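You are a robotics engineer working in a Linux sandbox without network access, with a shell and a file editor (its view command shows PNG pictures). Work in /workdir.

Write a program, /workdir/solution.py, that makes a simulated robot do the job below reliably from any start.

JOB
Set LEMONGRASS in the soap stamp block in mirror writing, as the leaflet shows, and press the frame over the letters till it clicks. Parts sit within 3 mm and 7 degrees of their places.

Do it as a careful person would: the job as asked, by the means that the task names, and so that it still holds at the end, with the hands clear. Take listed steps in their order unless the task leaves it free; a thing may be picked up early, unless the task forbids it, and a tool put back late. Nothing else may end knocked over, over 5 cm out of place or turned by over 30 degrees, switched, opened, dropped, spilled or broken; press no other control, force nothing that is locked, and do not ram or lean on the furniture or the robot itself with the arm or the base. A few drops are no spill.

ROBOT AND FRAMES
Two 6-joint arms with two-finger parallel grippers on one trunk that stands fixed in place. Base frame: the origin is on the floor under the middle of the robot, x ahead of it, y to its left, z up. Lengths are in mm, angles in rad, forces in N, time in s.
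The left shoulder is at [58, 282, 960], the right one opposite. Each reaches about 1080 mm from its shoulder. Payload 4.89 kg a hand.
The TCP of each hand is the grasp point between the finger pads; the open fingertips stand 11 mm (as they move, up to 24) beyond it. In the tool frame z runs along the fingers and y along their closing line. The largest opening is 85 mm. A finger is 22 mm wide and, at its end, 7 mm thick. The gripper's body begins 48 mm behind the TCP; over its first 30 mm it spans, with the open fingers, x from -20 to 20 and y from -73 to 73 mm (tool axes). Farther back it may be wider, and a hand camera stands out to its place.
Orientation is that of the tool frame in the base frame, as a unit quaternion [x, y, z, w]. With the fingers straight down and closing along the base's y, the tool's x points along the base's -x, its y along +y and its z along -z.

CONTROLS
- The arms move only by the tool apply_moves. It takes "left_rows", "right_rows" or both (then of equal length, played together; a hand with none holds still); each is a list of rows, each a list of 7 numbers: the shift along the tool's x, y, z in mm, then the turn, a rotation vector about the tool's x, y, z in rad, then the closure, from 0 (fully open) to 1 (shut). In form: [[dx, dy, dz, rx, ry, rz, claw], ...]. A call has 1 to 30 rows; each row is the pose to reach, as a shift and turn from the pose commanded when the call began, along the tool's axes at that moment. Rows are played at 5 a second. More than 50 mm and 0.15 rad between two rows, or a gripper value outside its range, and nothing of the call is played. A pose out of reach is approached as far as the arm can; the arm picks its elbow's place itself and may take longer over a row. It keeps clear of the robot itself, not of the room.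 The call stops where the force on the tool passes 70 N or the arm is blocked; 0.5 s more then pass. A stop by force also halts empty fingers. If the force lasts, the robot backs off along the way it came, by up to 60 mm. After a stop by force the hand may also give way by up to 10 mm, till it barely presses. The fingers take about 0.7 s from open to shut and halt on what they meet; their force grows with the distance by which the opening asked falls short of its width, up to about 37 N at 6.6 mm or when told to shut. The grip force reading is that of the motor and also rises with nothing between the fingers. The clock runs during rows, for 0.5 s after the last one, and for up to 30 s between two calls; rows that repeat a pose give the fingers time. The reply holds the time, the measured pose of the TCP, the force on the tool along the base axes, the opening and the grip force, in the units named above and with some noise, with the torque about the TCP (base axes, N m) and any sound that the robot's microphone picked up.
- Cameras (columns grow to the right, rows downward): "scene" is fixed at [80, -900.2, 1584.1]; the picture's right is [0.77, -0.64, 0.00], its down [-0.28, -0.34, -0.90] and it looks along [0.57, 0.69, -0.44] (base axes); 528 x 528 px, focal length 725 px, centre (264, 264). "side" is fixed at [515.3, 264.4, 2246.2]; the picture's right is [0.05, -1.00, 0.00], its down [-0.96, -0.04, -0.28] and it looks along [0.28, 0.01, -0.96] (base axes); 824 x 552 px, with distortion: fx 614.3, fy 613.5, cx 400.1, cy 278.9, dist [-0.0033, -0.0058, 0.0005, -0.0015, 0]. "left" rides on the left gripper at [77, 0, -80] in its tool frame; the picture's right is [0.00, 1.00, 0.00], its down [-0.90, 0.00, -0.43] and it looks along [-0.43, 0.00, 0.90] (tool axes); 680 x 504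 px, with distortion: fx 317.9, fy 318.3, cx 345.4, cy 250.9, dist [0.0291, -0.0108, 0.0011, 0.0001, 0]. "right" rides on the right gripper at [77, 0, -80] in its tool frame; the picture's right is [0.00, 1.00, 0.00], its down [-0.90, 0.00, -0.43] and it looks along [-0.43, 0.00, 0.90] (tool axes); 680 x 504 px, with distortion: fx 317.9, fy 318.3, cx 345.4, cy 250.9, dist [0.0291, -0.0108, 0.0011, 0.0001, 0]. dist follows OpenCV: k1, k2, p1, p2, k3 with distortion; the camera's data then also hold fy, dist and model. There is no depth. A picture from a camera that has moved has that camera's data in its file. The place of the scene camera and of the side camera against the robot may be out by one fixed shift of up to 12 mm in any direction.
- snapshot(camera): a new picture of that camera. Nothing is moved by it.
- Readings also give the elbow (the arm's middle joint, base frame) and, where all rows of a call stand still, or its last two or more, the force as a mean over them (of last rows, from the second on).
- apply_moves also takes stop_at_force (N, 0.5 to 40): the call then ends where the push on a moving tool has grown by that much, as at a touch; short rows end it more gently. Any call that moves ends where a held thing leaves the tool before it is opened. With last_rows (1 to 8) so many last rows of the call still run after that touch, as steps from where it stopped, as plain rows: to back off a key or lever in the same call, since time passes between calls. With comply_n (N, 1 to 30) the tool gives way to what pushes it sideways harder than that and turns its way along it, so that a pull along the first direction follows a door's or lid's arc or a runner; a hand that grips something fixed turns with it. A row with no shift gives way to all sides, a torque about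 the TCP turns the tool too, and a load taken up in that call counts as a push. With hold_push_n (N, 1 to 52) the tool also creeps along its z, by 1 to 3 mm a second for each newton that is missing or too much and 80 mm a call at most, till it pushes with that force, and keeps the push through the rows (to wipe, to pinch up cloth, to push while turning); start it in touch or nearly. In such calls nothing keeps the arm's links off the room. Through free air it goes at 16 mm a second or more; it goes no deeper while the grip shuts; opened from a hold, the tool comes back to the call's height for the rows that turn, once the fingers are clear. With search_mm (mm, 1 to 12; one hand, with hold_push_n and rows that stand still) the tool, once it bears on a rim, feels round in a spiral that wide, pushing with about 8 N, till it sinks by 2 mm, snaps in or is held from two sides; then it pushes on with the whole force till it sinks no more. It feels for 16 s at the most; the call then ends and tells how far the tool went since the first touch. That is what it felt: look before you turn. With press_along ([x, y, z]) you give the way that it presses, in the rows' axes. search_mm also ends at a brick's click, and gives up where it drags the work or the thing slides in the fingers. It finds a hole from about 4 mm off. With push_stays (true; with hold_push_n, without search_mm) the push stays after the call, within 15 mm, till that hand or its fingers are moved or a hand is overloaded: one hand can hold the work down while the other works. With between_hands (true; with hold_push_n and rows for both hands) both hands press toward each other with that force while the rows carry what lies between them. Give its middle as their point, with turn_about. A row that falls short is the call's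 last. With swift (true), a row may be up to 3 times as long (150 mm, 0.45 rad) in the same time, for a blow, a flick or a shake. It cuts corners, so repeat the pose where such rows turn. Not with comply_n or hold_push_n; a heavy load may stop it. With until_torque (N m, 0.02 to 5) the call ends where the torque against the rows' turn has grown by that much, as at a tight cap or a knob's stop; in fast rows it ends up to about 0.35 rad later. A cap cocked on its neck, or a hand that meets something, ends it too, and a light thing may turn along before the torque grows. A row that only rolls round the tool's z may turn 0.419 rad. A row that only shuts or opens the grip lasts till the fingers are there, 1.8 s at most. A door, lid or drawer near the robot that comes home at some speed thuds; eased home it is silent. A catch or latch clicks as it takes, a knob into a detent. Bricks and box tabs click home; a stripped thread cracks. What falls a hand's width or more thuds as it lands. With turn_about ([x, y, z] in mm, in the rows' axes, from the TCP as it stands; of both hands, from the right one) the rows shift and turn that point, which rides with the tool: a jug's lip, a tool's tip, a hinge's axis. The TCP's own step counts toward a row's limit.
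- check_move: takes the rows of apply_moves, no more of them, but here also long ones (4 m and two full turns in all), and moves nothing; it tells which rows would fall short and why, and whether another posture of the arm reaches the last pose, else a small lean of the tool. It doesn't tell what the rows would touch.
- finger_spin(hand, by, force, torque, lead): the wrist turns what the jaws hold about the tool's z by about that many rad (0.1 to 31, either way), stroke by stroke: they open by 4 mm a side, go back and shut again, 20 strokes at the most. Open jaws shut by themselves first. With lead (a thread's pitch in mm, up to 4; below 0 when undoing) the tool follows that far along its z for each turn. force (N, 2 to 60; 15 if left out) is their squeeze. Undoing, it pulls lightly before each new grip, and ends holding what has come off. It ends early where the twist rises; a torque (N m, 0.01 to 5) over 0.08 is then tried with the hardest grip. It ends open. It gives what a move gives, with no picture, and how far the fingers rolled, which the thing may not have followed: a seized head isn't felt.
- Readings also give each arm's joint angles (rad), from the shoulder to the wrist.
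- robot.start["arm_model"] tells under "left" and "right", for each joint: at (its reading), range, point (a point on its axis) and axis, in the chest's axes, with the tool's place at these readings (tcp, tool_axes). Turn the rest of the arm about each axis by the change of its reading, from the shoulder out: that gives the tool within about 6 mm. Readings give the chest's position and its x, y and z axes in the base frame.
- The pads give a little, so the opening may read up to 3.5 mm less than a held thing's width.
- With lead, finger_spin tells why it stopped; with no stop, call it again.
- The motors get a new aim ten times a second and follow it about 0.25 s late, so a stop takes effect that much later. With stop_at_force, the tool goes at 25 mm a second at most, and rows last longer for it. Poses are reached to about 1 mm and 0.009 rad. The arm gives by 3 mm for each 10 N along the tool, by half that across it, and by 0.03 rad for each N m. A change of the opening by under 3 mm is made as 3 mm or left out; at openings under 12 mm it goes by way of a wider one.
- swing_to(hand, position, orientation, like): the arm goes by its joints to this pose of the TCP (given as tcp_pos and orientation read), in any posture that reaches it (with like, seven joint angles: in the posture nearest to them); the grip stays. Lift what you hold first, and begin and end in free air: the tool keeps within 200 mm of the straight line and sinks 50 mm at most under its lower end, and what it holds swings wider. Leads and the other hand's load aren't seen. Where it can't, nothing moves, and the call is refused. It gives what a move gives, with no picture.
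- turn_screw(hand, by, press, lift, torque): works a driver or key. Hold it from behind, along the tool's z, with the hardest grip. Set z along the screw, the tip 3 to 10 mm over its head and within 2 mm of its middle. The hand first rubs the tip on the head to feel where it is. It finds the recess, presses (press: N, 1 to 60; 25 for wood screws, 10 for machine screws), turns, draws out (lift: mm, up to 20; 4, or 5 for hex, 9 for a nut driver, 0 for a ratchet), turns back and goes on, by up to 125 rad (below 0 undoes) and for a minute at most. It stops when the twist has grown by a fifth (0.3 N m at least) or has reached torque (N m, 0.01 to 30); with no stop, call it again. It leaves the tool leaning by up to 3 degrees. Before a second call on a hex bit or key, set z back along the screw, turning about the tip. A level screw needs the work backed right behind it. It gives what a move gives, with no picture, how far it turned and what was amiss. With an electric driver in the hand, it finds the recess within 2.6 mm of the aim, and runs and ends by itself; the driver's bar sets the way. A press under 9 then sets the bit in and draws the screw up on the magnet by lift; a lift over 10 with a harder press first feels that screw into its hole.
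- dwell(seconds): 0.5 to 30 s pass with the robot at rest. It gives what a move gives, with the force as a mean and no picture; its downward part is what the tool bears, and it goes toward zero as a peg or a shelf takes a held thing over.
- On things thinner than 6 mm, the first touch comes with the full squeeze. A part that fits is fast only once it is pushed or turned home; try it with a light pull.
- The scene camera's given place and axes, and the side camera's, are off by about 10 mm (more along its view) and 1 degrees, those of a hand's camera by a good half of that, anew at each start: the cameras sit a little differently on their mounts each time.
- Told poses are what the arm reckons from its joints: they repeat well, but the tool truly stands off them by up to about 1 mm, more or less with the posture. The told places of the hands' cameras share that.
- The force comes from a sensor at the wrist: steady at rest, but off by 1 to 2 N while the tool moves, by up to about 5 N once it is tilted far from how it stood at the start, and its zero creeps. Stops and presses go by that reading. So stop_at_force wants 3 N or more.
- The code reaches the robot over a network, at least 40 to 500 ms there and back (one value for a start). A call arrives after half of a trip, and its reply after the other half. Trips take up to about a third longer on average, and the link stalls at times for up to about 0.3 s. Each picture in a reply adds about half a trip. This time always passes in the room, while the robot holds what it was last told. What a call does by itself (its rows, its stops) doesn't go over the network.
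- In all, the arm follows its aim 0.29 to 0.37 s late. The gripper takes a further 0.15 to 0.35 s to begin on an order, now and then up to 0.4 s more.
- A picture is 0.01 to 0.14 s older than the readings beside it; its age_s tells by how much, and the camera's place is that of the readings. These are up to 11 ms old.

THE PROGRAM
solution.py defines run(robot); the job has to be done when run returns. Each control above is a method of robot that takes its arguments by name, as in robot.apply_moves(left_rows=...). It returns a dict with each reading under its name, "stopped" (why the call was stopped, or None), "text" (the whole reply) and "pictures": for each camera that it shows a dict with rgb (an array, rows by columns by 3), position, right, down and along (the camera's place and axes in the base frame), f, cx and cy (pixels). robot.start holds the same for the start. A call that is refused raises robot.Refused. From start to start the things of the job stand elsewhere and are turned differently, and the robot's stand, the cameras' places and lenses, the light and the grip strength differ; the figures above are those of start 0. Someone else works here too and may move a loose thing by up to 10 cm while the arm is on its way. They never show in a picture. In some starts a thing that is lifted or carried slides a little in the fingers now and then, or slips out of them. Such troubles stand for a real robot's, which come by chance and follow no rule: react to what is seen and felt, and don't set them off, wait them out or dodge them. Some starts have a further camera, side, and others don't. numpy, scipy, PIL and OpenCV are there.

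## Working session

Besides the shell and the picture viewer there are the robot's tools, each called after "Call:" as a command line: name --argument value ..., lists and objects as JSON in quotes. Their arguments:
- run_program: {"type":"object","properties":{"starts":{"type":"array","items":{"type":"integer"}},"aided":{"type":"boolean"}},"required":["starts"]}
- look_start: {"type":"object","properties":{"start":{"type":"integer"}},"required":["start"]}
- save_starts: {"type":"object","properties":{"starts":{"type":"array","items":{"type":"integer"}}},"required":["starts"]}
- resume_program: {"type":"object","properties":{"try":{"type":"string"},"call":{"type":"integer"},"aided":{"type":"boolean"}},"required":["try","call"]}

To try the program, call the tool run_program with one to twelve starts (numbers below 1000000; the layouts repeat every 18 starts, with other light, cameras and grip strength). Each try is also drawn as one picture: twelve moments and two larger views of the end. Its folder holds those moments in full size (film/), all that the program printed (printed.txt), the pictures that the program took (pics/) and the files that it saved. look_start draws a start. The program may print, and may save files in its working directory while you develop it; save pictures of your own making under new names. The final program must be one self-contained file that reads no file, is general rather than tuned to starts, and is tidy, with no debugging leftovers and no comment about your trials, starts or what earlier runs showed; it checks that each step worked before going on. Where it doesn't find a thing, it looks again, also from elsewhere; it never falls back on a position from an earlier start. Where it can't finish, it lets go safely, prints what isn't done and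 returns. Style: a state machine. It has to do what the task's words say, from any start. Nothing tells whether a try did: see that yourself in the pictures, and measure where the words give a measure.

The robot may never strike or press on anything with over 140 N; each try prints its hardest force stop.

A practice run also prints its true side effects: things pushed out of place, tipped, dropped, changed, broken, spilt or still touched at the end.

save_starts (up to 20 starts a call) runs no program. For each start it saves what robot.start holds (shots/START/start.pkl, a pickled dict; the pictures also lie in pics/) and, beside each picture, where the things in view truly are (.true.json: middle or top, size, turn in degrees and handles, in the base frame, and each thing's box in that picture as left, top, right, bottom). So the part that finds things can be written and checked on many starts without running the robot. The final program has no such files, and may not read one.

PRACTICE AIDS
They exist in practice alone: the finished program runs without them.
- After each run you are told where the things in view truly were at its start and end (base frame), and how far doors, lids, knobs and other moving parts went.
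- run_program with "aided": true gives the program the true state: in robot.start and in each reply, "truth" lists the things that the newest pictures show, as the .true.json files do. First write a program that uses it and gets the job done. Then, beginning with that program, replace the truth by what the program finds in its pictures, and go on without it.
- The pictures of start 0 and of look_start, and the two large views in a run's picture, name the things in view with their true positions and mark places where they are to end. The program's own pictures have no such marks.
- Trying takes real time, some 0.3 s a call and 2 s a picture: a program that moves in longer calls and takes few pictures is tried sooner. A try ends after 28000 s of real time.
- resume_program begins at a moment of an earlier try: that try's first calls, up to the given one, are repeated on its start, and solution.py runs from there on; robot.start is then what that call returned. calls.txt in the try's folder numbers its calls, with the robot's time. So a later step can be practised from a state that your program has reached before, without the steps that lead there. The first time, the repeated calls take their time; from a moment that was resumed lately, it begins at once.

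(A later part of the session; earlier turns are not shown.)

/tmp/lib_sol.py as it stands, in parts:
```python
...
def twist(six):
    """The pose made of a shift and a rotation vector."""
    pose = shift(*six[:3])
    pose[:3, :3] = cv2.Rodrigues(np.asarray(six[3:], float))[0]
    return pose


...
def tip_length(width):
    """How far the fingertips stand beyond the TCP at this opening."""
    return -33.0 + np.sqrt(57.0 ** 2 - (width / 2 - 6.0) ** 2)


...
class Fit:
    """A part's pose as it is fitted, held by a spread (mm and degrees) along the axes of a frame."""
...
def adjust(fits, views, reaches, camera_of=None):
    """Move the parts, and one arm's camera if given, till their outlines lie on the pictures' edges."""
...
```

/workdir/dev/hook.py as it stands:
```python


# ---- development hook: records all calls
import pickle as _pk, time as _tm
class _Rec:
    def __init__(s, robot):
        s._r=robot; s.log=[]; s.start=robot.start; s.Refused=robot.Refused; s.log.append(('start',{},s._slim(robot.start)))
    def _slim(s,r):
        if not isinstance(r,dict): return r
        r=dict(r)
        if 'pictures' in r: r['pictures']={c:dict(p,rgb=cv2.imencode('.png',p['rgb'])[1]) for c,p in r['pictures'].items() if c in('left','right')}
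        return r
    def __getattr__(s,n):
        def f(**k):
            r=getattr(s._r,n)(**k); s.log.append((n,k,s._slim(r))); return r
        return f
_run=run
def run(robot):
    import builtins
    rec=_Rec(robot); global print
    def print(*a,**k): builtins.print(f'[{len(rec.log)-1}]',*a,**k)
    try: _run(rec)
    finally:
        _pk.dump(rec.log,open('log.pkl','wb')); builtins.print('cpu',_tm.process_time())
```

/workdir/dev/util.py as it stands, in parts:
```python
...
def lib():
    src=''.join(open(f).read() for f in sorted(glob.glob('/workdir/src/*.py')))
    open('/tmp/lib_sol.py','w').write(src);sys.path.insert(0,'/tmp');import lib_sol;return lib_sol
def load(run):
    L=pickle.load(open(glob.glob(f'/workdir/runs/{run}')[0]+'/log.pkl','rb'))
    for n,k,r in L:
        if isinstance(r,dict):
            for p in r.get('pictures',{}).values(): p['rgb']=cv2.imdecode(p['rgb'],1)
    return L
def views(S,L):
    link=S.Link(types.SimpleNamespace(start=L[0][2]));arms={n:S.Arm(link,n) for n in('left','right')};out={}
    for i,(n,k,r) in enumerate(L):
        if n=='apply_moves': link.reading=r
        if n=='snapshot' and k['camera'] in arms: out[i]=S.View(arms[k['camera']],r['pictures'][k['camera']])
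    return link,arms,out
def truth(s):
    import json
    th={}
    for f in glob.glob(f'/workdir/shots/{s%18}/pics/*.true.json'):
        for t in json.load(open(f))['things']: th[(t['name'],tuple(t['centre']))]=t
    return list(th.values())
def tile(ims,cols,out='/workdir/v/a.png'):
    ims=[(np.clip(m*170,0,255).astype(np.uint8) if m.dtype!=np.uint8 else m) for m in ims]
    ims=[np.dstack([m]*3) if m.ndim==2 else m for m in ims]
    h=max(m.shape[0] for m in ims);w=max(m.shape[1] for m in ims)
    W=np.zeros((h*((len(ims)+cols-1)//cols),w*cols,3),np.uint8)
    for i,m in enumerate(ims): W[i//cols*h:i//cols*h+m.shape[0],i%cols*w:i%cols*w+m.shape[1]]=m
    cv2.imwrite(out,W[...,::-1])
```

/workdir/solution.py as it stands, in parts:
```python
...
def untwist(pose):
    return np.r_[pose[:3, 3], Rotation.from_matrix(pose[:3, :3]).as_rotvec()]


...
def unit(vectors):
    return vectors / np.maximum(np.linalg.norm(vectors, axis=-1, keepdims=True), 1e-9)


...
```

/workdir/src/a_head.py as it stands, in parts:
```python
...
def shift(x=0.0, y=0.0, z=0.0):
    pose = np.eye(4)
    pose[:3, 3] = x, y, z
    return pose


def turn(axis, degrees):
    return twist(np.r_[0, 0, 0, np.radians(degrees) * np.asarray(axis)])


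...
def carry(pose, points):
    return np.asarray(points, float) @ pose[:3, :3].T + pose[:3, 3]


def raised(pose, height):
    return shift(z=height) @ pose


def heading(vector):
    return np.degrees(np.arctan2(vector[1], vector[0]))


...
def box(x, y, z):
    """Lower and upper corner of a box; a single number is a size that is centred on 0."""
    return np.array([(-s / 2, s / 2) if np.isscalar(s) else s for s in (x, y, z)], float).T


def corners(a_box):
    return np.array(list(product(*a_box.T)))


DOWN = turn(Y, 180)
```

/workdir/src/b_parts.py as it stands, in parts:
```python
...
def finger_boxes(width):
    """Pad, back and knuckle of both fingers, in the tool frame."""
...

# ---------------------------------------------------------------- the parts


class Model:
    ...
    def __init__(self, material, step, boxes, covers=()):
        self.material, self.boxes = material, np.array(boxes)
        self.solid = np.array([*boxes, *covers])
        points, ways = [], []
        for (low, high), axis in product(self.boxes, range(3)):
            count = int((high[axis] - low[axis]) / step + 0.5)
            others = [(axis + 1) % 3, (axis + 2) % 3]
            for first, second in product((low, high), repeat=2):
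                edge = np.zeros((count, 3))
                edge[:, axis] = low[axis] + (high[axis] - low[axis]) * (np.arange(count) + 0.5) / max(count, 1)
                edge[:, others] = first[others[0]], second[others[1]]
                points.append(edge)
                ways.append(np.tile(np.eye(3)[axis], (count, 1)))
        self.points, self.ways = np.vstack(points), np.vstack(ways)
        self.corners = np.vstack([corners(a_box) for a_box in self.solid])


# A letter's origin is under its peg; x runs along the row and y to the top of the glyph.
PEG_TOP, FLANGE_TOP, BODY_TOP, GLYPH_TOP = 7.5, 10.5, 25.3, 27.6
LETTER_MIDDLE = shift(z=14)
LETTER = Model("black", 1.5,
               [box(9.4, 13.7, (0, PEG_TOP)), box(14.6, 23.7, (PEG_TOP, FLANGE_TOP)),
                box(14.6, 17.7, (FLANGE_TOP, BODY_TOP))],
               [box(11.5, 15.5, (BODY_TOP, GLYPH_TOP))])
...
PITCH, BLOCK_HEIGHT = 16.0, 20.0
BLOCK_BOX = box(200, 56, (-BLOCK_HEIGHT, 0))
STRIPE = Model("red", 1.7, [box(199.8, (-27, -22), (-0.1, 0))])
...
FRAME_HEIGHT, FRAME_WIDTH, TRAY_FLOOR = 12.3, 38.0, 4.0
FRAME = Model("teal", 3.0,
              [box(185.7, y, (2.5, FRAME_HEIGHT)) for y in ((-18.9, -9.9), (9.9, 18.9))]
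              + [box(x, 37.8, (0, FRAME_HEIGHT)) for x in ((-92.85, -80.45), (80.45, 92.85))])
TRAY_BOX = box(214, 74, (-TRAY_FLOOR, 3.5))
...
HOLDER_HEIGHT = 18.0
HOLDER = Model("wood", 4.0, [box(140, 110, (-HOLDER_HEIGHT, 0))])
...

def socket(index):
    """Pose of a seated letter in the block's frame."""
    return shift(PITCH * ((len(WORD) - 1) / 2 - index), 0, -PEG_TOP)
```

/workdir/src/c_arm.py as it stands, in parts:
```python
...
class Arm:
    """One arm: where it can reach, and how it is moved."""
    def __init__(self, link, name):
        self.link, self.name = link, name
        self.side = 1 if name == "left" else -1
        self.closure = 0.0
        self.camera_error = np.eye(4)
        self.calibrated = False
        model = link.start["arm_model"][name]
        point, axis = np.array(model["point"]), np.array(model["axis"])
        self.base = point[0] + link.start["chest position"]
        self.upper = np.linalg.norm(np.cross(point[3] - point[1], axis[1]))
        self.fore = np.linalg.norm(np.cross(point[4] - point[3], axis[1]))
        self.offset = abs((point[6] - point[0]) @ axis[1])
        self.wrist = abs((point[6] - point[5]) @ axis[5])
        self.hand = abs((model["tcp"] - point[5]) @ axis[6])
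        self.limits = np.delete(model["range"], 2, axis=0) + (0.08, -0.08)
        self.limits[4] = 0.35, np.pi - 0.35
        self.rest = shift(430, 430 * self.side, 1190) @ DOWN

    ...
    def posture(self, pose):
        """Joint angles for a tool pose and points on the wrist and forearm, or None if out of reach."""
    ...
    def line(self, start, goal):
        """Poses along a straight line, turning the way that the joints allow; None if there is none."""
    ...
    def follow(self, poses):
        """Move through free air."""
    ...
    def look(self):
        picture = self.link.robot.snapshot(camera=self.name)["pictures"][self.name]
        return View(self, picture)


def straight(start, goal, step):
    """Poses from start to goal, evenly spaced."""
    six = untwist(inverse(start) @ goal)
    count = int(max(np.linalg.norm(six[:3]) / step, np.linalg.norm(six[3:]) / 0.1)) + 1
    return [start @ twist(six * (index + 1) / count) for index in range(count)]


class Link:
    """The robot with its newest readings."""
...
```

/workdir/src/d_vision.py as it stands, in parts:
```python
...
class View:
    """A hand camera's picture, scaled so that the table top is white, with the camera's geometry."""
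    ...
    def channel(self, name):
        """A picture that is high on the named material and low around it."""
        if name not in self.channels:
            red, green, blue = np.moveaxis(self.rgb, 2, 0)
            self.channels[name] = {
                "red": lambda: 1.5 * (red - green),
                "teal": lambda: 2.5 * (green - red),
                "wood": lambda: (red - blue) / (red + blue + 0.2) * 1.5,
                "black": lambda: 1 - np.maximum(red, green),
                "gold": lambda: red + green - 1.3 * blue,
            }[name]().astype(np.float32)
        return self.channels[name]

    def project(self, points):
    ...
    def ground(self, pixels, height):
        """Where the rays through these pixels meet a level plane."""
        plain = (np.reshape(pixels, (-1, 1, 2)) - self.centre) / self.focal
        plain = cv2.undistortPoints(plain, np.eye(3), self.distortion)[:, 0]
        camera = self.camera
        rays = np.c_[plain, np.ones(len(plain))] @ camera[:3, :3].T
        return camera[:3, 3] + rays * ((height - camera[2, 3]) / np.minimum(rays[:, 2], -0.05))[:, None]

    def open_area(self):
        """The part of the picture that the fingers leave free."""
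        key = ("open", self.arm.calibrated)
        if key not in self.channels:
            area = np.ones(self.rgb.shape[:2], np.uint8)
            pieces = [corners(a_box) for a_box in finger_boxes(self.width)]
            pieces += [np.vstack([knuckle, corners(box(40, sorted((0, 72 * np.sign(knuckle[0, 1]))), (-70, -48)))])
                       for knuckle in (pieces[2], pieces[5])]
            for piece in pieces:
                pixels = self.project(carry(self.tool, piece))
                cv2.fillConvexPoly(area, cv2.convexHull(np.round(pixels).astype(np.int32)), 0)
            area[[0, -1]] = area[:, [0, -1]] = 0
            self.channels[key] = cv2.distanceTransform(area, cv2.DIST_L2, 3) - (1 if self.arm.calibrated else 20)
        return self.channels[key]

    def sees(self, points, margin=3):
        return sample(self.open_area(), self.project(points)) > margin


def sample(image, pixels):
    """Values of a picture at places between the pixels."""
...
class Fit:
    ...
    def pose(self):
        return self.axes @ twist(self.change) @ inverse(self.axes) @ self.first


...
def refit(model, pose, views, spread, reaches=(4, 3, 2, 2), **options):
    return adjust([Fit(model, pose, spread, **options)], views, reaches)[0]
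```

View /workdir/v/a.png

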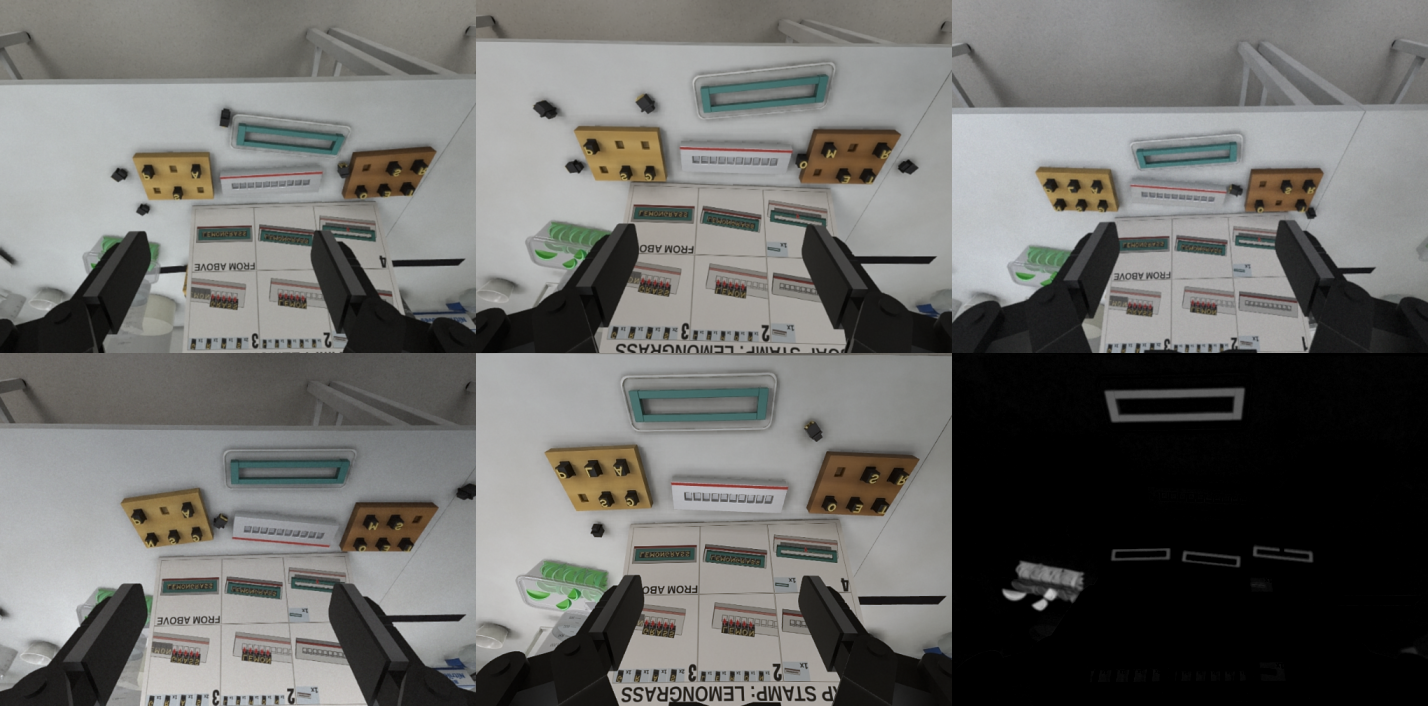

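```bash
cd /workdir; python - <<'E'
import re
p='src/a_head.py';s=open(p).read()
s=s.replace('''DOWN = turn(Y, 180)
''','''def cuboids(boxes):
    """Boxes as matrices that map the cube from -1 to 1 onto them, so that poses can carry them."""
    return np.array([shift(*(low + high) / 2) @ np.diag([*(high - low) / 2, 1]) for low, high in boxes])


def grown(boxes, margin):
    return np.asarray(boxes) + np.array([[-margin], [margin]])


DOWN = turn(Y, 180)
''')
open(p,'w').write(s)

p='src/b_parts.py';s=open(p).read()
s=s.replace('''# ---------------------------------------------------------------- the parts
''','''@lru_cache(maxsize=None)
def hand_solids(width):
    """The hand with its camera, in the tool frame; the parts far from the tips have wider margins."""
    fingers = [grown(a_box, margin) for a_box, margin in zip(finger_boxes(width), (0, 0.5, 2) * 2)]
    body = grown([box(40, 146, (-90, -40)), box(76, 76, (-200, -88)), box((-55, -30), 38, (-126, -86)),
                  box((30, 85), 38, (-125, -95))], 3)
    camera = shift(77, 0, -80) @ turn(Y, -25.5) @ cuboids([box(28, 44, (-36, 0))])
    return np.vstack([cuboids([*fingers, *body]), camera])


# ---------------------------------------------------------------- the parts
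''')
s=s.replace('''        self.corners = np.vstack([corners(a_box) for a_box in self.solid])
''','''        self.cuboids = cuboids(self.solid)
''')
s=s.replace('''

def socket(index):''','''
# The leaflet's origin is the middle of its foot; it leans back toward +y and has three teal prints in a row.
LEAFLET = turn(X, 61) @ cuboids([box(436, (-10, 312), (-150, 4))])
PRINT_HEIGHT, PRINT_SETBACK, PRINT_SPAN = 66.0, 37.0, 264.0
BEHIND_LEAFLET = cuboids([box(1600, (55, 500), (0, 70)), box(1600, (170, 500), (0, 260))])


def socket(index):''')
open(p,'w').write(s)

p='src/d_vision.py';s=open(p).read()
s=s.replace('''"red": lambda: 1.5 * (red - green),
                "teal": lambda: 2.5 * (green - red),''','''"red": lambda: 1.5 * (red - 2 * green + blue),
                "teal": lambda: 2.5 * (np.minimum(green, 1.15 * blue) - red),''')
open(p,'w').write(s)
E
cat > src/e_find.py <<'E'

# ---------------------------------------------------------------- finding the parts


def sightings(views, material, level, height, lengths, widths):
    """Poses of the patches of a material that have this size at this height; the most often seen first."""
    poses = []
    for view in views:
        mask = cv2.GaussianBlur(view.channel(material), (0, 0), 0.8) > level
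        for contour in cv2.findContours(mask.astype(np.uint8), cv2.RETR_EXTERNAL, cv2.CHAIN_APPROX_NONE)[0]:
            if len(contour) < 60 or sample(view.open_area(), contour[:, 0]).min() < -8:
                continue
            rim = view.ground(contour[:, 0].astype(float), height)
            centre, (length, width), degrees = cv2.minAreaRect(rim[:, :2].astype(np.float32))
            if length < width:
                length, width, degrees = width, length, degrees + 90
            if lengths[0] < length < lengths[1] and widths[0] < width < widths[1]:
                poses.append(shift(*centre, height) @ turn(Z, degrees % 180 - 180))
    found = []
    while poses:
        places = np.array([pose[:3, 3] for pose in poses])
        near = np.linalg.norm(places[:, None] - places, axis=2) < 30
        best = np.argmax(near.sum(1) - places[:, 0] / 1000)
        found.append(shift(*np.median(places[near[best]], axis=0) - places[best]) @ poses[best])
        poses = [pose for pose, taken in zip(poses, near[best]) if not taken]
    return found


def gather(views, image_of, points):
    """For each view, its picture's values at these points; NaN where it does not see them."""
    return np.array([np.where(view.sees(points), sample(image_of(view), view.project(points)), np.nan)
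                     for view in views])


def mean_seen(values, axis=None):
    """Mean of the values that were seen; 0 where there are none."""
    return np.nansum(values, axis) / np.maximum(np.isfinite(values).sum(axis), 1)


def grid(xs, ys, z=0.0):
    return np.stack(np.broadcast_arrays(np.asarray(xs)[None], np.asarray(ys)[:, None], z), -1)


def sight_block(views, table, before):
    """The block's rough pose from its stripe; the sockets tell on which side of the stripe it lies."""
    stripes = sightings(views, "red", 0.22, table + BLOCK_HEIGHT, (175, 225), (0, 14))
    if not stripes:
        return None
    ways = [stripes[0] @ turn(Z, degrees) @ shift(y=-STRIPE.boxes[0, :, 1].mean()) for degrees in (0, 180)]
    if before is not None:
        return max(ways, key=lambda pose: pose[:3, 0] @ before[:3, 0])

    def ripple(pose):
        xs = np.arange(-80, 80, 2.0)
        darkness = gather(views, lambda view: view.channel("black"), carry(pose, grid(xs, np.arange(-8, 9, 2.0))))
        return abs(np.nan_to_num(darkness - mean_seen(darkness, 2)[..., None]) @ np.exp(2j * np.pi * xs / PITCH)).sum()

    return max(ways, key=ripple)


def sight_frame(views, table):
    frames = sightings(views, "teal", 0.2, table + TRAY_FLOOR + 9, (168, 215), (30, 58))
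    return raised(frames[0], -9) if frames else None


def find_holders(views, table):
    places = sightings(views, "wood", 0.3, table + HOLDER_HEIGHT - 3, (130, 170), (100, 135))
    fits = [refit(HOLDER, raised(pose, 3), views, (10, 10, 0.5, 0, 0, 6), (8, 6, 4, 3, 2)) for pose in places]
    return [fit.pose for fit in fits if fit.score > 0.3]


def find_leaflet(views, table, block):
    """The leaflet's pose from its outer two prints."""
    prints = sightings(views, "teal", 0.2, table + PRINT_HEIGHT, (92, 128), (15, 45))
    places = [pose[:3, 3] for pose in prints if 40 < pose[0, 3] - block[0, 3] < 300]
    for left, right in product(places, repeat=2):
        if abs(left[1] - right[1] - PRINT_SPAN) < 30:
            return shift(*(left + right) / 2) @ turn(Z, heading(right - left)) @ shift(0, -PRINT_SETBACK, -PRINT_HEIGHT)
    return None


def find_edge(views, table, front):
    """How far the table top reaches toward the robot: to the first step in brightness before the work."""
    xs = np.arange(front, front - 200, -2.0)
    darkness = gather(views, lambda view: view.channel("black"), grid(xs, np.arange(-300, 301, 10.0), table))
    steps = mean_seen(np.minimum(abs(darkness[..., 3:] - darkness[..., :-3]), 0.08), (0, 1))
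    return xs[np.argmax(np.r_[steps > 0.04, True])]
E
cd dev; cat > s5.py <<'E'
from util import *
S=lib();from lib_sol import *
def f(p): return None if p is None else f"({p[0,3]:.0f},{p[1,3]:.0f},{heading(p[:3,0]):.0f})"
for s in (0,1,2,3,4,5,6,7,11,12,14,15):
    L=load(f'006_start{s}');link,arms,V=views(S,L);V=list(V.values())
    b=sight_block(V,900,None);fr=sight_frame(V,900)
    print(s,[(t['name'][:5],*t['centre'][:2],t['yaw']) for t in truth(s) if t['name'][:5] not in('lette','narro')])
    print('   ',f(b),f(fr),[f(h) for h in find_holders(V,900)],'leaf',f(find_leaflet(V,900,b)),[f(p) for p in sightings(V,"teal",.2,966,(92,128),(15,45))],round(find_edge(V,900,fr[0,3])))
E
python s5.py
```

```text
0 [('soap ', 793.0, -6.0, -87.0), ('stamp', 694.0, 22.0, -98.0), ('brown', 779.0, 222.0, -86.0)]
    (792,-9,-87) (694,19,-97) ['(779,219,-85)', '(782,-200,-89)'] leaf (904,-116,-77) ['(908,31,-101)', '(889,162,-99)', '(897,-107,-88)', '(971,-245,-40)'] 606
1 [('soap ', 784.0, -49.0, -99.0), ('stamp', 664.0, -16.0, -89.0), ('brown', 780.0, 165.0, -90.0)]
    (789,-37,-99) (663,-9,-89) ['(779,-234,-91)', '(778,166,-90)'] leaf (848,9,-88) ['(880,142,-101)', '(889,-121,-91)', '(892,6,-101)'] 605
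2 [('soap ', 732.0, -40.0, -91.0), ('stamp', 613.0, -5.0, -84.0), ('beige', 730.0, -245.0, -90.0)]
    (736,-37,-91) (612,-2,-84) ['(724,168,-90)', '(733,-244,-90)'] leaf None ['(851,-46,-104)', '(839,96,-102)'] 558
3 [('soap ', 831.0, -106.0, -96.0), ('stamp', 729.0, -85.0, -85.0), ('beige', 819.0, -314.0, -93.0)]
    (829,-106,-97) (727,-85,-86) ['(820,111,-90)', '(822,-311,-92)'] leaf (897,-57,-90) ['(933,-189,-87)', '(935,75,-100)', '(950,-50,-99)'] 653
4 [('soap ', 786.0, 49.0, -84.0), ('stamp', 681.0, 75.0, -87.0), ('brown', 784.0, 271.0, -94.0)]
    (781,54,-84) (678,81,-86) ['(781,-144,-90)', '(783,276,-94)'] leaf (849,42,-92) ['(882,-91,-92)', '(905,38,-105)', '(891,172,-103)'] 606
5 [('soap ', 837.0, -101.0, -98.0), ('stamp', 723.0, -82.0, -84.0)]
    (842,-103,-97) (727,-85,-83) ['(834,-298,-91)'] leaf (893,-93,-90) ['(930,-226,-90)', '(931,41,-101)', '(951,-91,-102)'] 659
6 [('soap ', 783.0, 18.0, 83.0), ('stamp', 660.0, 9.0, -90.0), ('beige', 760.0, -200.0, -81.0), ('brown', 780.0, 215.0, -90.0)]
    (786,20,84) (661,9,-90) ['(762,-199,-80)', '(781,218,-89)'] leaf None ['(888,99,-100)', '(917,-39,-100)'] 605
7 [('soap ', 788.0, 2.0, -86.0), ('stamp', 684.0, 4.0, -93.0), ('brown', 780.0, 215.0, -90.0), ('beige', 780.0, -195.0, -90.0)]
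    (788,2,-85) (681,3,-92) ['(777,-193,-90)'] leaf (834,9,-89) ['(889,12,-100)', '(869,141,-100)', '(872,-123,-90)'] 603
11 [('soap ', 850.0, 10.0, -90.0), ('stamp', 718.0, -12.0, -91.0), ('beige', 830.0, -195.0, -90.0), ('brown', 830.0, 215.0, -90.0)]
    (850,11,-90) (718,-12,-92) ['(830,213,-90)', '(830,-198,-90)'] leaf (904,47,-87) ['(935,183,-102)', '(947,-86,-90)', '(951,52,-102)'] 658
12 [('soap ', 837.0, -53.0, -82.0), ('stamp', 735.0, -37.0, -88.0), ('brown', 830.0, 165.0, -90.0)]
    (829,-54,-83) (730,-37,-89) ['(819,163,-90)'] leaf (888,-71,-88) ['(937,-66,-105)', '(920,68,-103)', '(930,-208,-92)'] 648
14 [('soap ', 699.0, -53.0, -92.0), ('stamp', 554.0, -99.0, -89.0), ('brown', 679.0, 171.0, -93.0)]
    (705,-51,-92) (561,-96,-88) ['(679,176,-92)', '(678,-266,-87)'] leaf (758,-35,-88) ['(790,102,-97)', '(799,-170,-88)', '(805,-35,-98)', '(905,-360,-24)'] 367
15 [('soap ', 800.0, 10.0, -90.0), ('stamp', 685.0, 10.0, -90.0), ('beige', 780.0, -195.0, -90.0), ('brown', 780.0, 215.0, -90.0)]
    (797,6,-90) (680,6,-89) ['(785,-201,-90)', '(776,210,-90)'] leaf (853,-11,-89) ['(905,-10,-102)', '(887,125,-101)', '(894,-146,-89)'] 680
```

```bash
cd /workdir; python - <<'E'
p='src/e_find.py';s=open(p).read()
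i=s.index('def find_edge')
s=s[:i]+'''def find_edge(views, table, front):
    """How far the table top is seen to reach toward the robot: to the first step in brightness."""
    xs = np.arange(front, front - 200, -2.0)
    darkness = gather(views, lambda view: view.channel("black"), grid(xs, np.arange(-350, 351, 10.0), table))
    steps = abs(darkness[..., 3:] - darkness[..., :-3])
    smooth = np.isfinite(steps).any(0) & (mean_seen(steps, 0) < 0.035)
    return xs[np.argmax(np.r_[smooth.mean(0) < 0.4, True])]


@dataclass(eq=False)
class Letter:
    """A letter piece; its name is None until it has been read."""

    pose: np.ndarray
    name: str = None
    holder: bool = False
    seat: int = None

    @property
    def middle(self):
        return (self.pose @ LETTER_MIDDLE)[:3, 3]


class Bench:
    """What is known of the things on the table."""

    def __init__(self):
        self.table = TABLE_GUESS
        self.edge = self.block = self.frame = self.tray = self.leaflet = None
        self.holders, self.letters = [], []

    def fixtures(self):
        """Boxes and pose of each thing on which a letter may lie."""
        things = [(np.array([BLOCK_BOX]), self.block), (FRAME.boxes, self.frame), (np.array([TRAY_BOX]), self.tray)]
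        things += [(HOLDER.boxes, pose) for pose in self.holders]
        return [(boxes, pose) for boxes, pose in things if pose is not None]

    def hiders(self, near, without=None):
        """Boxes and pose of the things that may hide something at this place."""
        letters = [(LETTER.solid, letter.pose) for letter in self.letters
                   if letter is not without and 9 < np.linalg.norm(letter.middle - near) < 80]
        return letters + [(boxes, pose) for boxes, pose in self.fixtures()
                          if np.linalg.norm(pose[:3, 3] - near) < 160]

    def solids(self, without=None):
        """All that the hand has to keep clear of."""
        solids = [cuboids([box((0, 2000), 3000, (self.table - 100, self.table))])]
        solids += [pose @ cuboids(boxes) for boxes, pose in self.fixtures()]
        solids += [letter.pose @ LETTER.cuboids for letter in self.letters if letter is not without]
        if self.leaflet is not None:
            solids += [self.leaflet @ LEAFLET, self.leaflet @ BEHIND_LEAFLET]
        return np.vstack(solids)
'''
open(p,'w').write(s)
p='src/b_parts.py';s=open(p).read()
s=s.replace('''# A letter's origin''','''TABLE_GUESS = 900.0

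# A letter's origin''')
open(p,'w').write(s)
p='src/c_arm.py';s=open(p).read()
s=s.replace("self.rest = shift(430, 430 * self.side, 1190) @ DOWN","self.rest = shift(400, 480 * self.side, 1190) @ DOWN")
open(p,'w').write(s)
E
cat > src/g_plan.py <<'E'

# ---------------------------------------------------------------- keeping clear

FAR = 15.0
WRIST_CUBE = np.diag([52, 52, 52, 1.0])


def gaps(moving, solids):
    """For each set of moving cuboids, its least distance from the solids, up to FAR; below 0 if they meet."""
    flat = moving.reshape(-1, 4, 4)
    spans = [abs(group[:, :3, :3]).sum(2) for group in (flat, solids)]
    ways = flat[:, None, :3, 3] - solids[:, :3, 3]
    ours, theirs = np.nonzero((abs(ways) < spans[0][:, None] + spans[1] + FAR).all(2))
    one, other = flat[ours, :3, :3], solids[theirs, :3, :3]
    first, second = unit(one.swapaxes(1, 2)), unit(other.swapaxes(1, 2))
    lines = unit(np.hstack([first, second, np.cross(first[:, :, None], second[:, None]).reshape(-1, 9, 3) + 1e-6]))
    between = abs(lines @ ways[ours, theirs, :, None])[..., 0] - abs(lines @ one).sum(2) - abs(lines @ other).sum(2)
    least = np.full(len(flat), FAR)
    np.minimum.at(least, ours, between.max(1))
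    return least.reshape(moving.shape[:-2]).min(-1)


def room(arm, poses, width, solids, load=None):
    """The least distance of hand, wrist and load from the solids over these tool poses; -1 if out of reach."""
    postures = [arm.posture(pose) for pose in poses]
    if any(posture is None for posture in postures):
        return -1.0
    hand = hand_solids(round(width))
    hand = hand if load is None else np.vstack([hand, load])
    wrists = np.array([shift(*point) @ WRIST_CUBE for _, points in postures for point in points])
    return min(gaps(np.array(poses)[:, None] @ hand, solids).min(), gaps(wrists, solids))


def route(arm, start, goal, width, solids, load=None):
    """Tool poses from start to goal that keep well clear, by way of a higher or nearer line if need be."""
    for back, up in ((0, 0), (0, 30), (0, 70), (60, 70), (130, 110), (220, 160)):
        detour = shift(-back, 0, up)
        middle = arm.line(detour @ start, detour @ goal)
        if middle is None or room(arm, [detour @ start, *middle], width, solids, load) < 8:
            continue
        if not up:
            return middle
        out, home = straight(start, detour @ start, 25), straight(detour @ goal, goal, 25)
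        if room(arm, out + home, width, solids, load) > 1:
            return out + middle + home
    return None


def viewpoint(arm, target, yaw, lean, distance):
    """The tool pose at which the hand camera sees the target a little above the middle of its picture."""
    pose = turn(Z, yaw) @ turn(Y, -lean) @ DOWN
    return shift(*target - carry(pose, np.array([77, 0, -80]) + distance * np.array([-0.25, 0, 0.97]))) @ pose
E
cat > dev/t_inv.py <<'E'

def run(robot):
    link=Link(robot); arms=[Arm(link,'left'),Arm(link,'right')]; B=Bench(); views=[]
    def go(a,goal):
        path=route(a,a.pose,goal,a.width,B.solids())
        if path is None: return False
        a.follow(path); return True
    def see(a,target,yaw,lean,d):
        for dl,dd in((0,0),(12,0),(12,40),(24,40)):
            if go(a,viewpoint(a,target,yaw,lean+dl,d+dd)): views.append(a.look()); return views[-1]
        print('no view',a.name,target,yaw)
    for a in arms: go(a,a.rest)
    for a in arms:
        for y,lean in((290,12),(70,12),(70,36)):
            go(a,shift(590,y*a.side,1200)@turn(Y,-lean)@DOWN); views.append(a.look())
        go(a,a.rest)
    B.block=sight_block(views,B.table,None);B.frame=B.tray=sight_frame(views,B.table);B.leaflet=find_leaflet(views,B.table,B.block)
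    print(B.block[:3,3],B.frame[:3,3],B.leaflet[:3,3])
    for a in arms:
        c=(B.block[:3,3]+B.frame[:3,3])/2
        own=[see(a,c,yaw*a.side,lean,d) for yaw,lean,d in((-90,0,220),(-45,20,230),(0,-12,210),(0,25,200),(40,0,170),(85,12,220))]
        own=[v for v in own if v]
        F=adjust([Fit(STRIPE,sight_block(own,B.table,B.block),(20,20,15,0,0,9)),Fit(FRAME,sight_frame(own,B.table),(20,20,15,0,0,9))],own,(18,14,10,7,5,3,2,2),a)
        a.calibrated=True
        print(a.name,np.round(untwist(a.camera_error)*[1,1,1,57,57,57],1),[(np.round(f.pose[:3,3],1),round(heading(f.pose[:3,0]),2),round(f.score,2)) for f in F])
        B.block,B.frame=F[0].pose,F[1].pose
        mine=[v for v in views if v.arm is a]
        H=[h for h in find_holders(mine,B.table) if h[1,3]*a.side>0]
        for h in H[:1]:
            B.holders.append(h)
            for dy in(-65,75):
                for yaw in(-75,0,75): see(a,np.r_[h[0,3]-10,h[1,3]+dy*a.side,912],yaw,8,185)
        go(a,a.rest)
E
cat > mk.sh <<'E'
#!/bin/bash
# usage: mk.sh [test file]   builds solution.py
cd /workdir
if [ "$1" = final ]; then cat src/*.py > solution.py; else cat src/*.py $1 dev/hook.py > solution.py; fi
python -m py_compile solution.py
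E
chmod +x mk.sh; ./mk.sh dev/t_inv.py
```

```text
(no output)
```

Call:
run_program --starts '[11,14]'

```text
start 11: the program ran to its end; ended at 120 s after 67 calls; force stops 0; side effects: none; picture: runs/007_start11/film.png
truly, at the start (base frame, mm): soap stamp block middle [850.0, 10.0, 910.0], turned -90.0 degrees; letter l middle [802.0, -195.0, 924.0], turned -90.0 degrees; letter e middle [797.0, 136.0, 914.0], turned -90.0 degrees; letter m middle [765.0, 137.0, 914.0], turned 74.0 degrees; letter o middle [728.0, 222.0, 907.0], turned 121.0 degrees; letter n middle [805.0, -91.0, 907.0], turned 37.0 degrees; letter g middle [858.0, -150.0, 924.0], turned 90.0 degrees; letter r middle [802.0, 260.0, 924.0], turned -90.0 degrees; letter a middle [814.0, -315.0, 907.0], turned -129.0 degrees; letter s middle [802.0, 215.0, 924.0], turned -90.0 degrees; letter s middle [855.0, -109.0, 911.0], turned 36.0 degrees; stamp frame middle [718.0, -12.0, 910.0], turned -91.0 degrees; narrow white tray middle [718.0, -12.0, 903.0], turned -91.0 degrees; letter p middle [802.0, -240.0, 924.0], turned -90.0 degrees; beige letter holder middle [830.0, -195.0, 909.0], turned -90.0 degrees; brown letter holder middle [830.0, 215.0, 909.0], turned -90.0 degrees
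truly, at the end (base frame, mm): soap stamp block middle [850.0, 10.0, 910.0], turned -90.0 degrees; letter l middle [802.0, -195.0, 924.0], turned -90.0 degrees; letter e middle [797.0, 136.0, 914.0], turned -90.0 degrees; letter m middle [765.0, 137.0, 914.0], turned 74.0 degrees; letter o middle [728.0, 222.0, 907.0], turned 121.0 degrees; letter n middle [805.0, -91.0, 907.0], turned 37.0 degrees; letter g middle [858.0, -150.0, 924.0], turned 90.0 degrees; letter r middle [802.0, 260.0, 924.0], turned -90.0 degrees; letter a middle [814.0, -315.0, 907.0], turned -129.0 degrees; letter s middle [802.0, 215.0, 924.0], turned -90.0 degrees; letter s middle [855.0, -109.0, 911.0], turned 36.0 degrees; stamp frame middle [718.0, -12.0, 910.0], turned -91.0 degrees
[16] [849.78975158   8.61453413 920.        ] [718.11700439 -13.08210373 904.        ] [900.89600372  49.15719167 900.        ]
[27] no view left [783.95337799  -2.2337848  912.        ] 85
[27] left [  4.8   1.8 -12.8   0.2  -0.2  -0.5] [(array([850.3,  10.4, 918.4]), np.float64(-89.7), np.float64(0.93)), (array([717.9, -12.4, 903.6]), np.float64(-91.02), np.float64(0.66))]
[53] no view right [784.09881794  -1.00062682 911.04042834] -85
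[53] right [ 3.8  0.1  5.1  0.   0.3 -0.3] [(array([850.1,  10.3, 919.1]), np.float64(-89.73), np.float64(0.96)), (array([717.7, -12.3, 903.6]), np.float64(-90.94), np.float64(0.69))]
cpu 2.63804739

start 14: the program crashed; ended at 120 s after 54 calls; force stops 0; side effects: none; picture: runs/007_start14/film.png
truly, at the start (base frame, mm): soap stamp block middle [699.0, -53.0, 910.0], turned -92.0 degrees; letter l middle [643.0, -270.0, 924.0], turned -87.0 degrees; letter e middle [707.0, 169.0, 924.0], turned 87.0 degrees; letter m middle [588.0, 69.0, 911.0], turned 133.0 degrees; letter o middle [705.0, 124.0, 924.0], turned -93.0 degrees; letter n middle [782.0, -317.0, 911.0], turned -93.0 degrees; letter g middle [697.0, -222.0, 924.0], turned 93.0 degrees; letter r middle [654.0, 217.0, 924.0], turned -93.0 degrees; letter a middle [641.0, -225.0, 924.0], turned -87.0 degrees; letter s middle [651.0, 172.0, 924.0], turned -93.0 degrees; letter s middle [699.0, -267.0, 924.0], turned -87.0 degrees; stamp frame middle [554.0, -99.0, 910.0], turned -89.0 degrees; narrow white tray middle [554.0, -99.0, 903.0], turned -89.0 degrees; letter p middle [646.0, -315.0, 924.0], turned -87.0 degrees; letter t middle [709.0, 214.0, 924.0], turned -93.0 degrees; brown letter holder middle [679.0, 171.0, 909.0], turned -93.0 degrees
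truly, at the end (base frame, mm): soap stamp block middle [699.0, -53.0, 910.0], turned -92.0 degrees; letter l middle [643.0, -270.0, 924.0], turned -87.0 degrees; letter e middle [707.0, 169.0, 924.0], turned 87.0 degrees; letter m middle [588.0, 69.0, 911.0], turned 133.0 degrees; letter o middle [705.0, 124.0, 924.0], turned -93.0 degrees; letter n middle [782.0, -317.0, 911.0], turned -93.0 degrees; letter g middle [697.0, -222.0, 924.0], turned 93.0 degrees; letter r middle [654.0, 217.0, 924.0], turned -93.0 degrees; letter a middle [641.0, -225.0, 924.0], turned -87.0 degrees; letter s middle [651.0, 172.0, 924.0], turned -93.0 degrees; letter s middle [699.0, -267.0, 924.0], turned -87.0 degrees; stamp frame middle [554.0, -99.0, 910.0], turned -89.0 degrees; beige letter holder middle [671.0, -269.0, 909.0], turned -87.0 degrees; soap lime wedge middle [919.0, -387.0, 968.0], turned 72.0 degrees; letter p middle [646.0, -315.0, 924.0], turned -87.0 degrees; soap stamp leaflet middle [859.0, -37.0, 1033.0], turned -88.0 degrees
[16] [704.32304685 -50.33825022 920.        ] [561.12005615 -96.17077637 904.        ] [756.81176319 -33.38426175 900.        ]
[29] left [-3.1 -1.2  0.6 -0.3 -0.2 -0.1] [(array([698.9, -52.4, 920.7]), np.float64(-91.98), np.float64(0.98)), (array([ 962.3, -429.8,  909.7]), np.float64(-44.96), np.float64(0.27))]
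[54] no view right [ 830.62554054 -241.11084269  915.21256648] -40
[54] no view right [ 830.62554054 -241.11084269  915.21256648] -85
cpu 2.363478935
Traceback (most recent call last):
  File "solution.py", line 776, in run
    try: _run(rec)
         ~~~~^^^^^
  File "solution.py", line 744, in run
    F=adjust([Fit(STRIPE,sight_block(own,B.table,B.block),(20,20,15,0,0,9)),Fit(FRAME,sight_frame(own,B.table),(20,20,15,0,0,9))],own,(18,14,10,7,5,3,2,2),a)
              ~~~^^^^^^^^^^^^^^^^^^^^^^^^^^^^^^^^^^^^^^^^^^^^^^^^^^^^^^^^^^
  File "solution.py", line 477, in __init__
    self.axes = shift(*pose[:3, 3]) if axes is None else axes
                       ~~~~^^^^^^^
TypeError: 'NoneType' object is not subscriptable
```

```bash
cd /workdir/dev; cat > s6.py <<'E'
from util import *
S=lib();from lib_sol import *
L=load('007_start14');link,arms,V=views(S,L);K=list(V);print(K);V=list(V.values())
for v in V[:12]: print([p[:2,3] for p in sightings([v],"teal",.2,913,(100,300),(10,90))])
tile([cv2.resize(v.rgb*(.6+.4*(v.open_area()>-8))[...,None],None,fx=.7,fy=.7,interpolation=cv2.INTER_AREA) for v in V[6:12]],3)
E
python s6.py
```

```text
[4, 6, 8, 11, 13, 15, 19, 21, 23, 25, 27, 29, 32, 34, 36, 39, 41, 43, 48, 50, 52, 54]
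[array([860.57, -94.98])]
[array([555.22, -95.29]), array([842.46, 108.53])]
[array([854.61, 109.83]), array([ 858.93, -213.42]), array([874.49, -57.56]), array([ 910.72, -449.84])]
[array([562.04, -97.36])]
[array([561.12, -96.17]), array([866.2 , -28.44])]
[array([866.86, 135.27]), array([ 867.93, -192.22]), array([886.29, -26.78])]
[]
[array([ 912.13, -465.56]), array([ 953.05, -416.28]), array([1113.  , -567.87])]
[]
[array([ 934.33, -439.15])]
[]
[]
```

View /workdir/v/a.png

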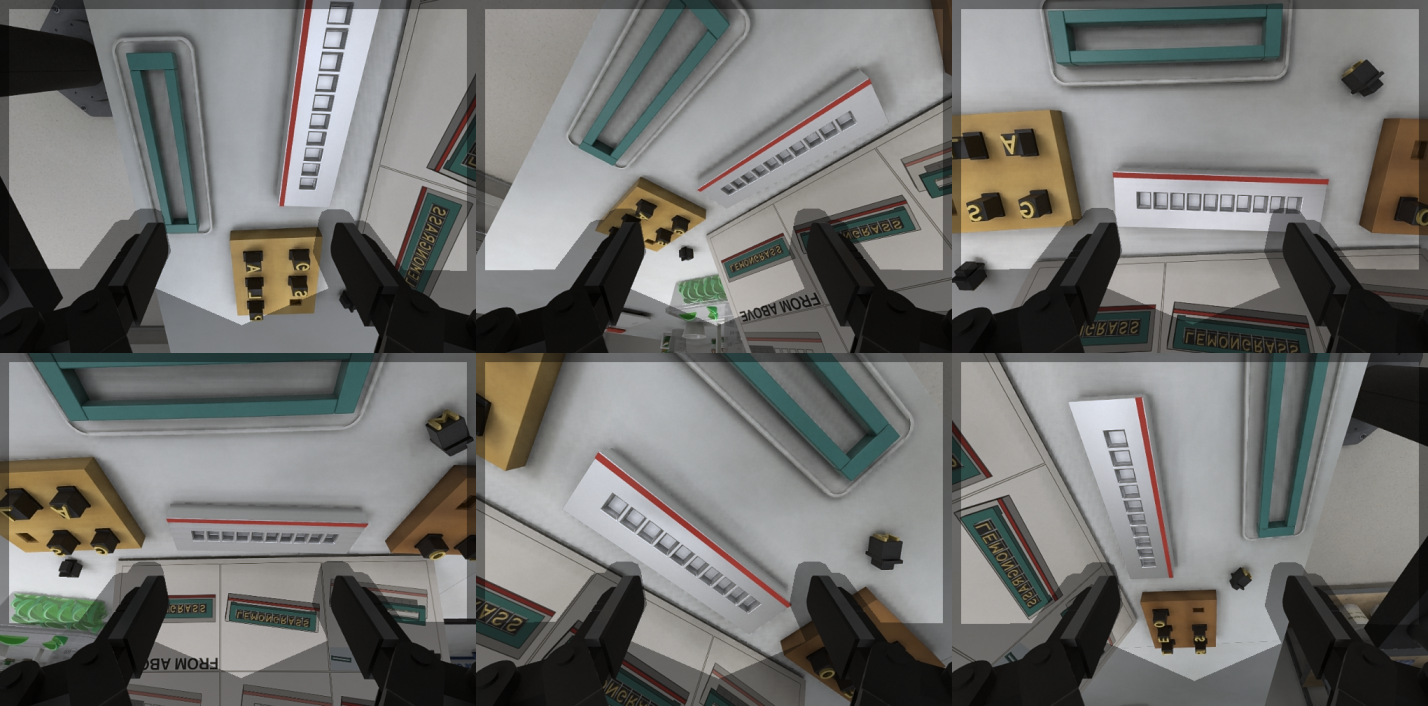

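```bash
cd /workdir; python - <<'E'
p='src/d_vision.py';s=open(p).read()
s=s.replace('''2.5 * (np.minimum(green, 1.15 * blue) - red)''','''2.5 * (np.minimum(green, 2 * blue - green) - red)''')
i=s.index('            pieces = [corners(a_box) for a_box in finger_boxes');j=s.index('            for piece in pieces:')
s=s[:i]+'''            half, tip = self.width / 2, tip_length(self.width)
            pieces = [corners(a_box) for a_box in finger_boxes(self.width)] + [corners(box(60, 72, (-70, -53)))]
            for side in (-1, 1):
                knuckle = box(39, sorted((side * (half + 1), side * (half + 30))), (tip - 58, tip - 44))
                pieces.append(np.vstack([corners(knuckle), corners(box(39, sorted((side * 8, side * 62)), (-70, -66)))]))
'''+s[j:]
open(p,'w').write(s)
E
cd dev; cat > s6.py <<'E'
from util import *
S=lib();from lib_sol import *
L=load('007_start11');link,arms,V=views(S,L);V=list(V.values())
arms['left'].camera_error=twist(np.r_[4.8,1.8,-12.8,np.array([.2,-.2,-.5])/57]);arms['right'].camera_error=twist(np.r_[3.8,.1,5.1,np.array([0,.3,-.3])/57])
W=[V[0],V[3]]
L=pickle.load(open('/workdir/runs/005_start8/log.pkl','rb'))
link=Link(types.SimpleNamespace(start=pickle.load(open('/workdir/shots/8/start.pkl','rb'))));a=Arm(link,'right');a.camera_error=twist(np.r_[1.9,-.7,-4.3,0,0,0])
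for l in L: link.reading=l['read'];W.append(View(a,l['pic']));print(W[-1].width,W[-1].tool[:3,3])
ims=[]
for v in (W[0],W[1],W[3],W[7]):
    v.arm.calibrated=True;im=(v.rgb.clip(0,1.3)**.6*200).astype(np.uint8).copy();o=v.open_area();im[(o>-.5)&(o<.6)]=(255,0,0);ims.append(im)
tile(ims,2)
E
python s6.py
```

```text
26.0 [ 560.   -80.1 1099.8]
26.0 [ 560.3  -79.9 1099.8]
30.0 [ 702.2 -233.5  994.3]
18.0 [ 702.5 -233.1  995. ]
18.0 [676.8  25.1 986.6]
18.0 [676.8  25.2 962.8]
18.0 [676.9  25.3 952. ]
26.8 [676.6  24.7 989.3]
29.6 [684.5 -44.6 991.9]
0.0 [684.5 -44.4 991.8]
0.0 [ 507.7 -127.   983.6]
0.0 [ 507.4 -126.5  959.2]
0.0 [ 507.5 -126.4  946.2]
26.0 [ 507.2 -126.9  986.3]
30.0 [699.  -98.9 991.5]
0.0 [699.  -98.7 991.1]
0.0 [ 478.1 -138.4  983.1]
0.0 [ 478.5 -138.3  959.1]
0.0 [ 478.8 -138.2  946.3]
26.0 [ 478.4 -138.2  986.6]
30.0 [715.8 -29.5 990.9]
0.0 [715.8 -29.2 991.5]
0.0 [ 446.7 -146.1  982.9]
0.0 [ 446.3 -146.6  959.5]
0.0 [ 446.4 -146.8  946.1]
26.0 [ 446.5 -146.5  986.5]
34.0 [ 607.6 -192.1  987.4]
34.0 [ 606.4 -189.8  982.1]
0.0 [ 608.3 -195.1  983.4]
0.0 [ 571.7 -175.4  982.4]
0.0 [ 524.7 -176.6 1004.8]
32.0 [ 569.7 -175.4  982.4]
```

View /workdir/v/a.png

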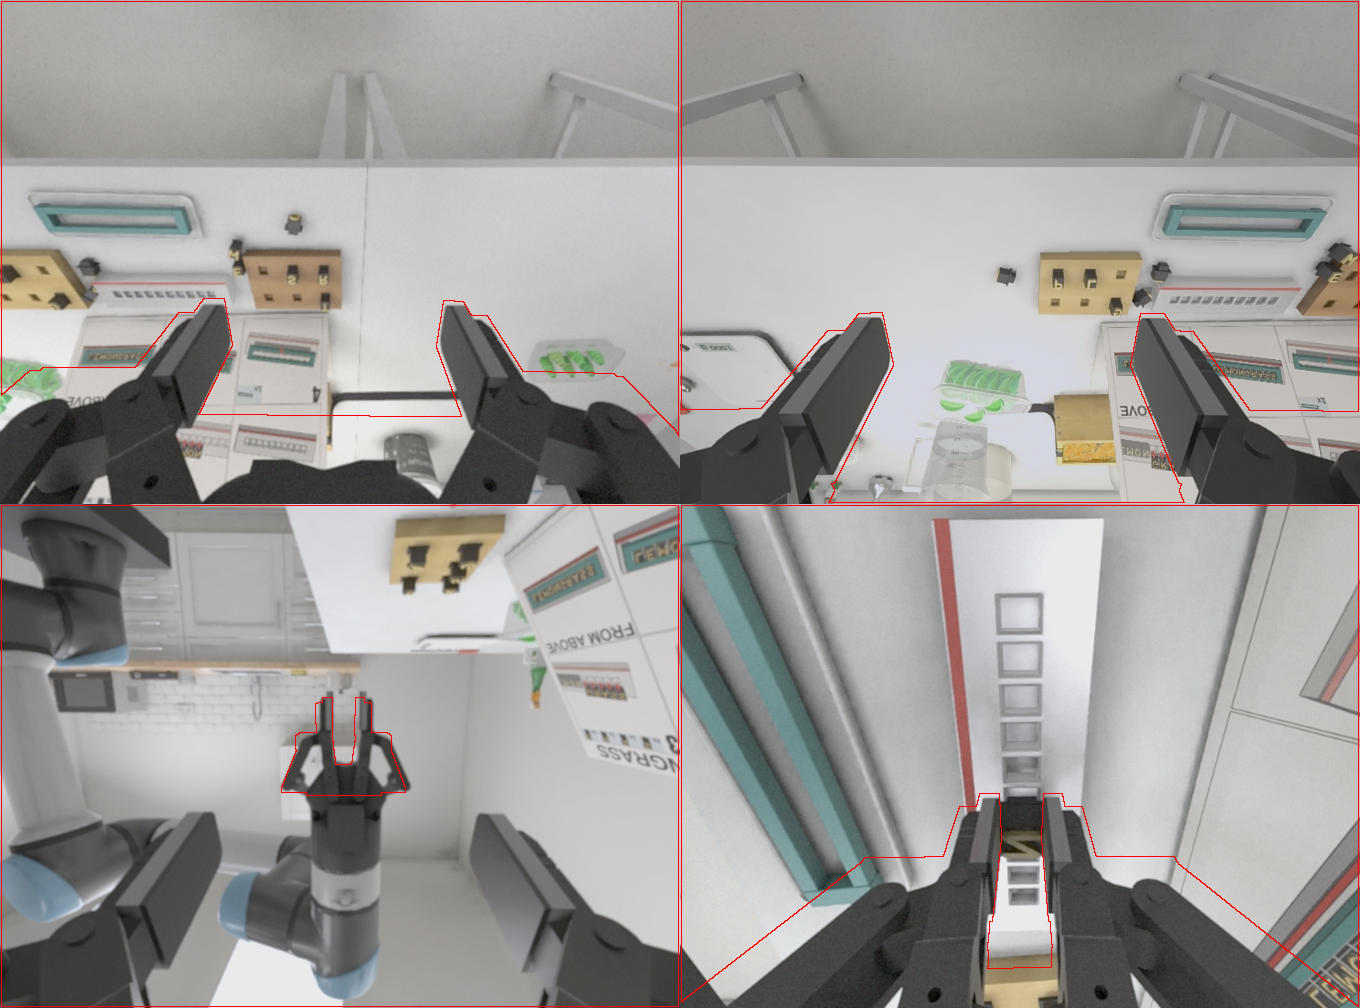

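```bash
cd /workdir; python - <<'E'
p='dev/t_inv.py';s=open(p).read()
s=s.replace('''own=[v for v in own if v]''','''own=[v for v in views if v.arm is a]''')
s=s.replace("sight_block(own,B.table,B.block),(20","B.block,(20").replace("sight_frame(own,B.table),(20","B.frame,(20")
s=s.replace("(-90,0,220),(-45,20,230),(0,-12,210),(0,25,200),(40,0,170),(85,12,220)","(-90,-5,230),(-45,15,240),(0,-15,220),(40,5,180),(85,5,230)")
s=s.replace("print(B.block[:3,3],B.frame[:3,3],B.leaflet[:3,3])","print(B.block[:3,3].round(),B.frame[:3,3].round(),B.leaflet[:3,3].round())")
s=s.replace("round(heading(f.pose[:3,0]),2),round(f.score,2)","f'{heading(f.pose[:3,0]):.2f} {f.score:.2f}'")
open(p,'w').write(s)
p='src/e_find.py';s=open(p).read()
s=s.replace('''def sight_frame(views, table):
    frames = sightings(views, "teal", 0.2, table + TRAY_FLOOR + 9, (168, 215), (30, 58))
    return raised(frames[0], -9) if frames else None''','''def sight_frame(views, table, block):
    frames = sightings(views, "teal", 0.2, table + TRAY_FLOOR + 9, (165, 215), (30, 58))
    return next((raised(pose, -9) for pose in frames if pose[0, 3] < block[0, 3] + 110), None)''')
open(p,'w').write(s)
E
sed -i 's/sight_frame(views,B.table)/sight_frame(views,B.table,B.block)/' dev/t_inv.py; ./mk.sh dev/t_inv.py
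```

```text
(no output)
```

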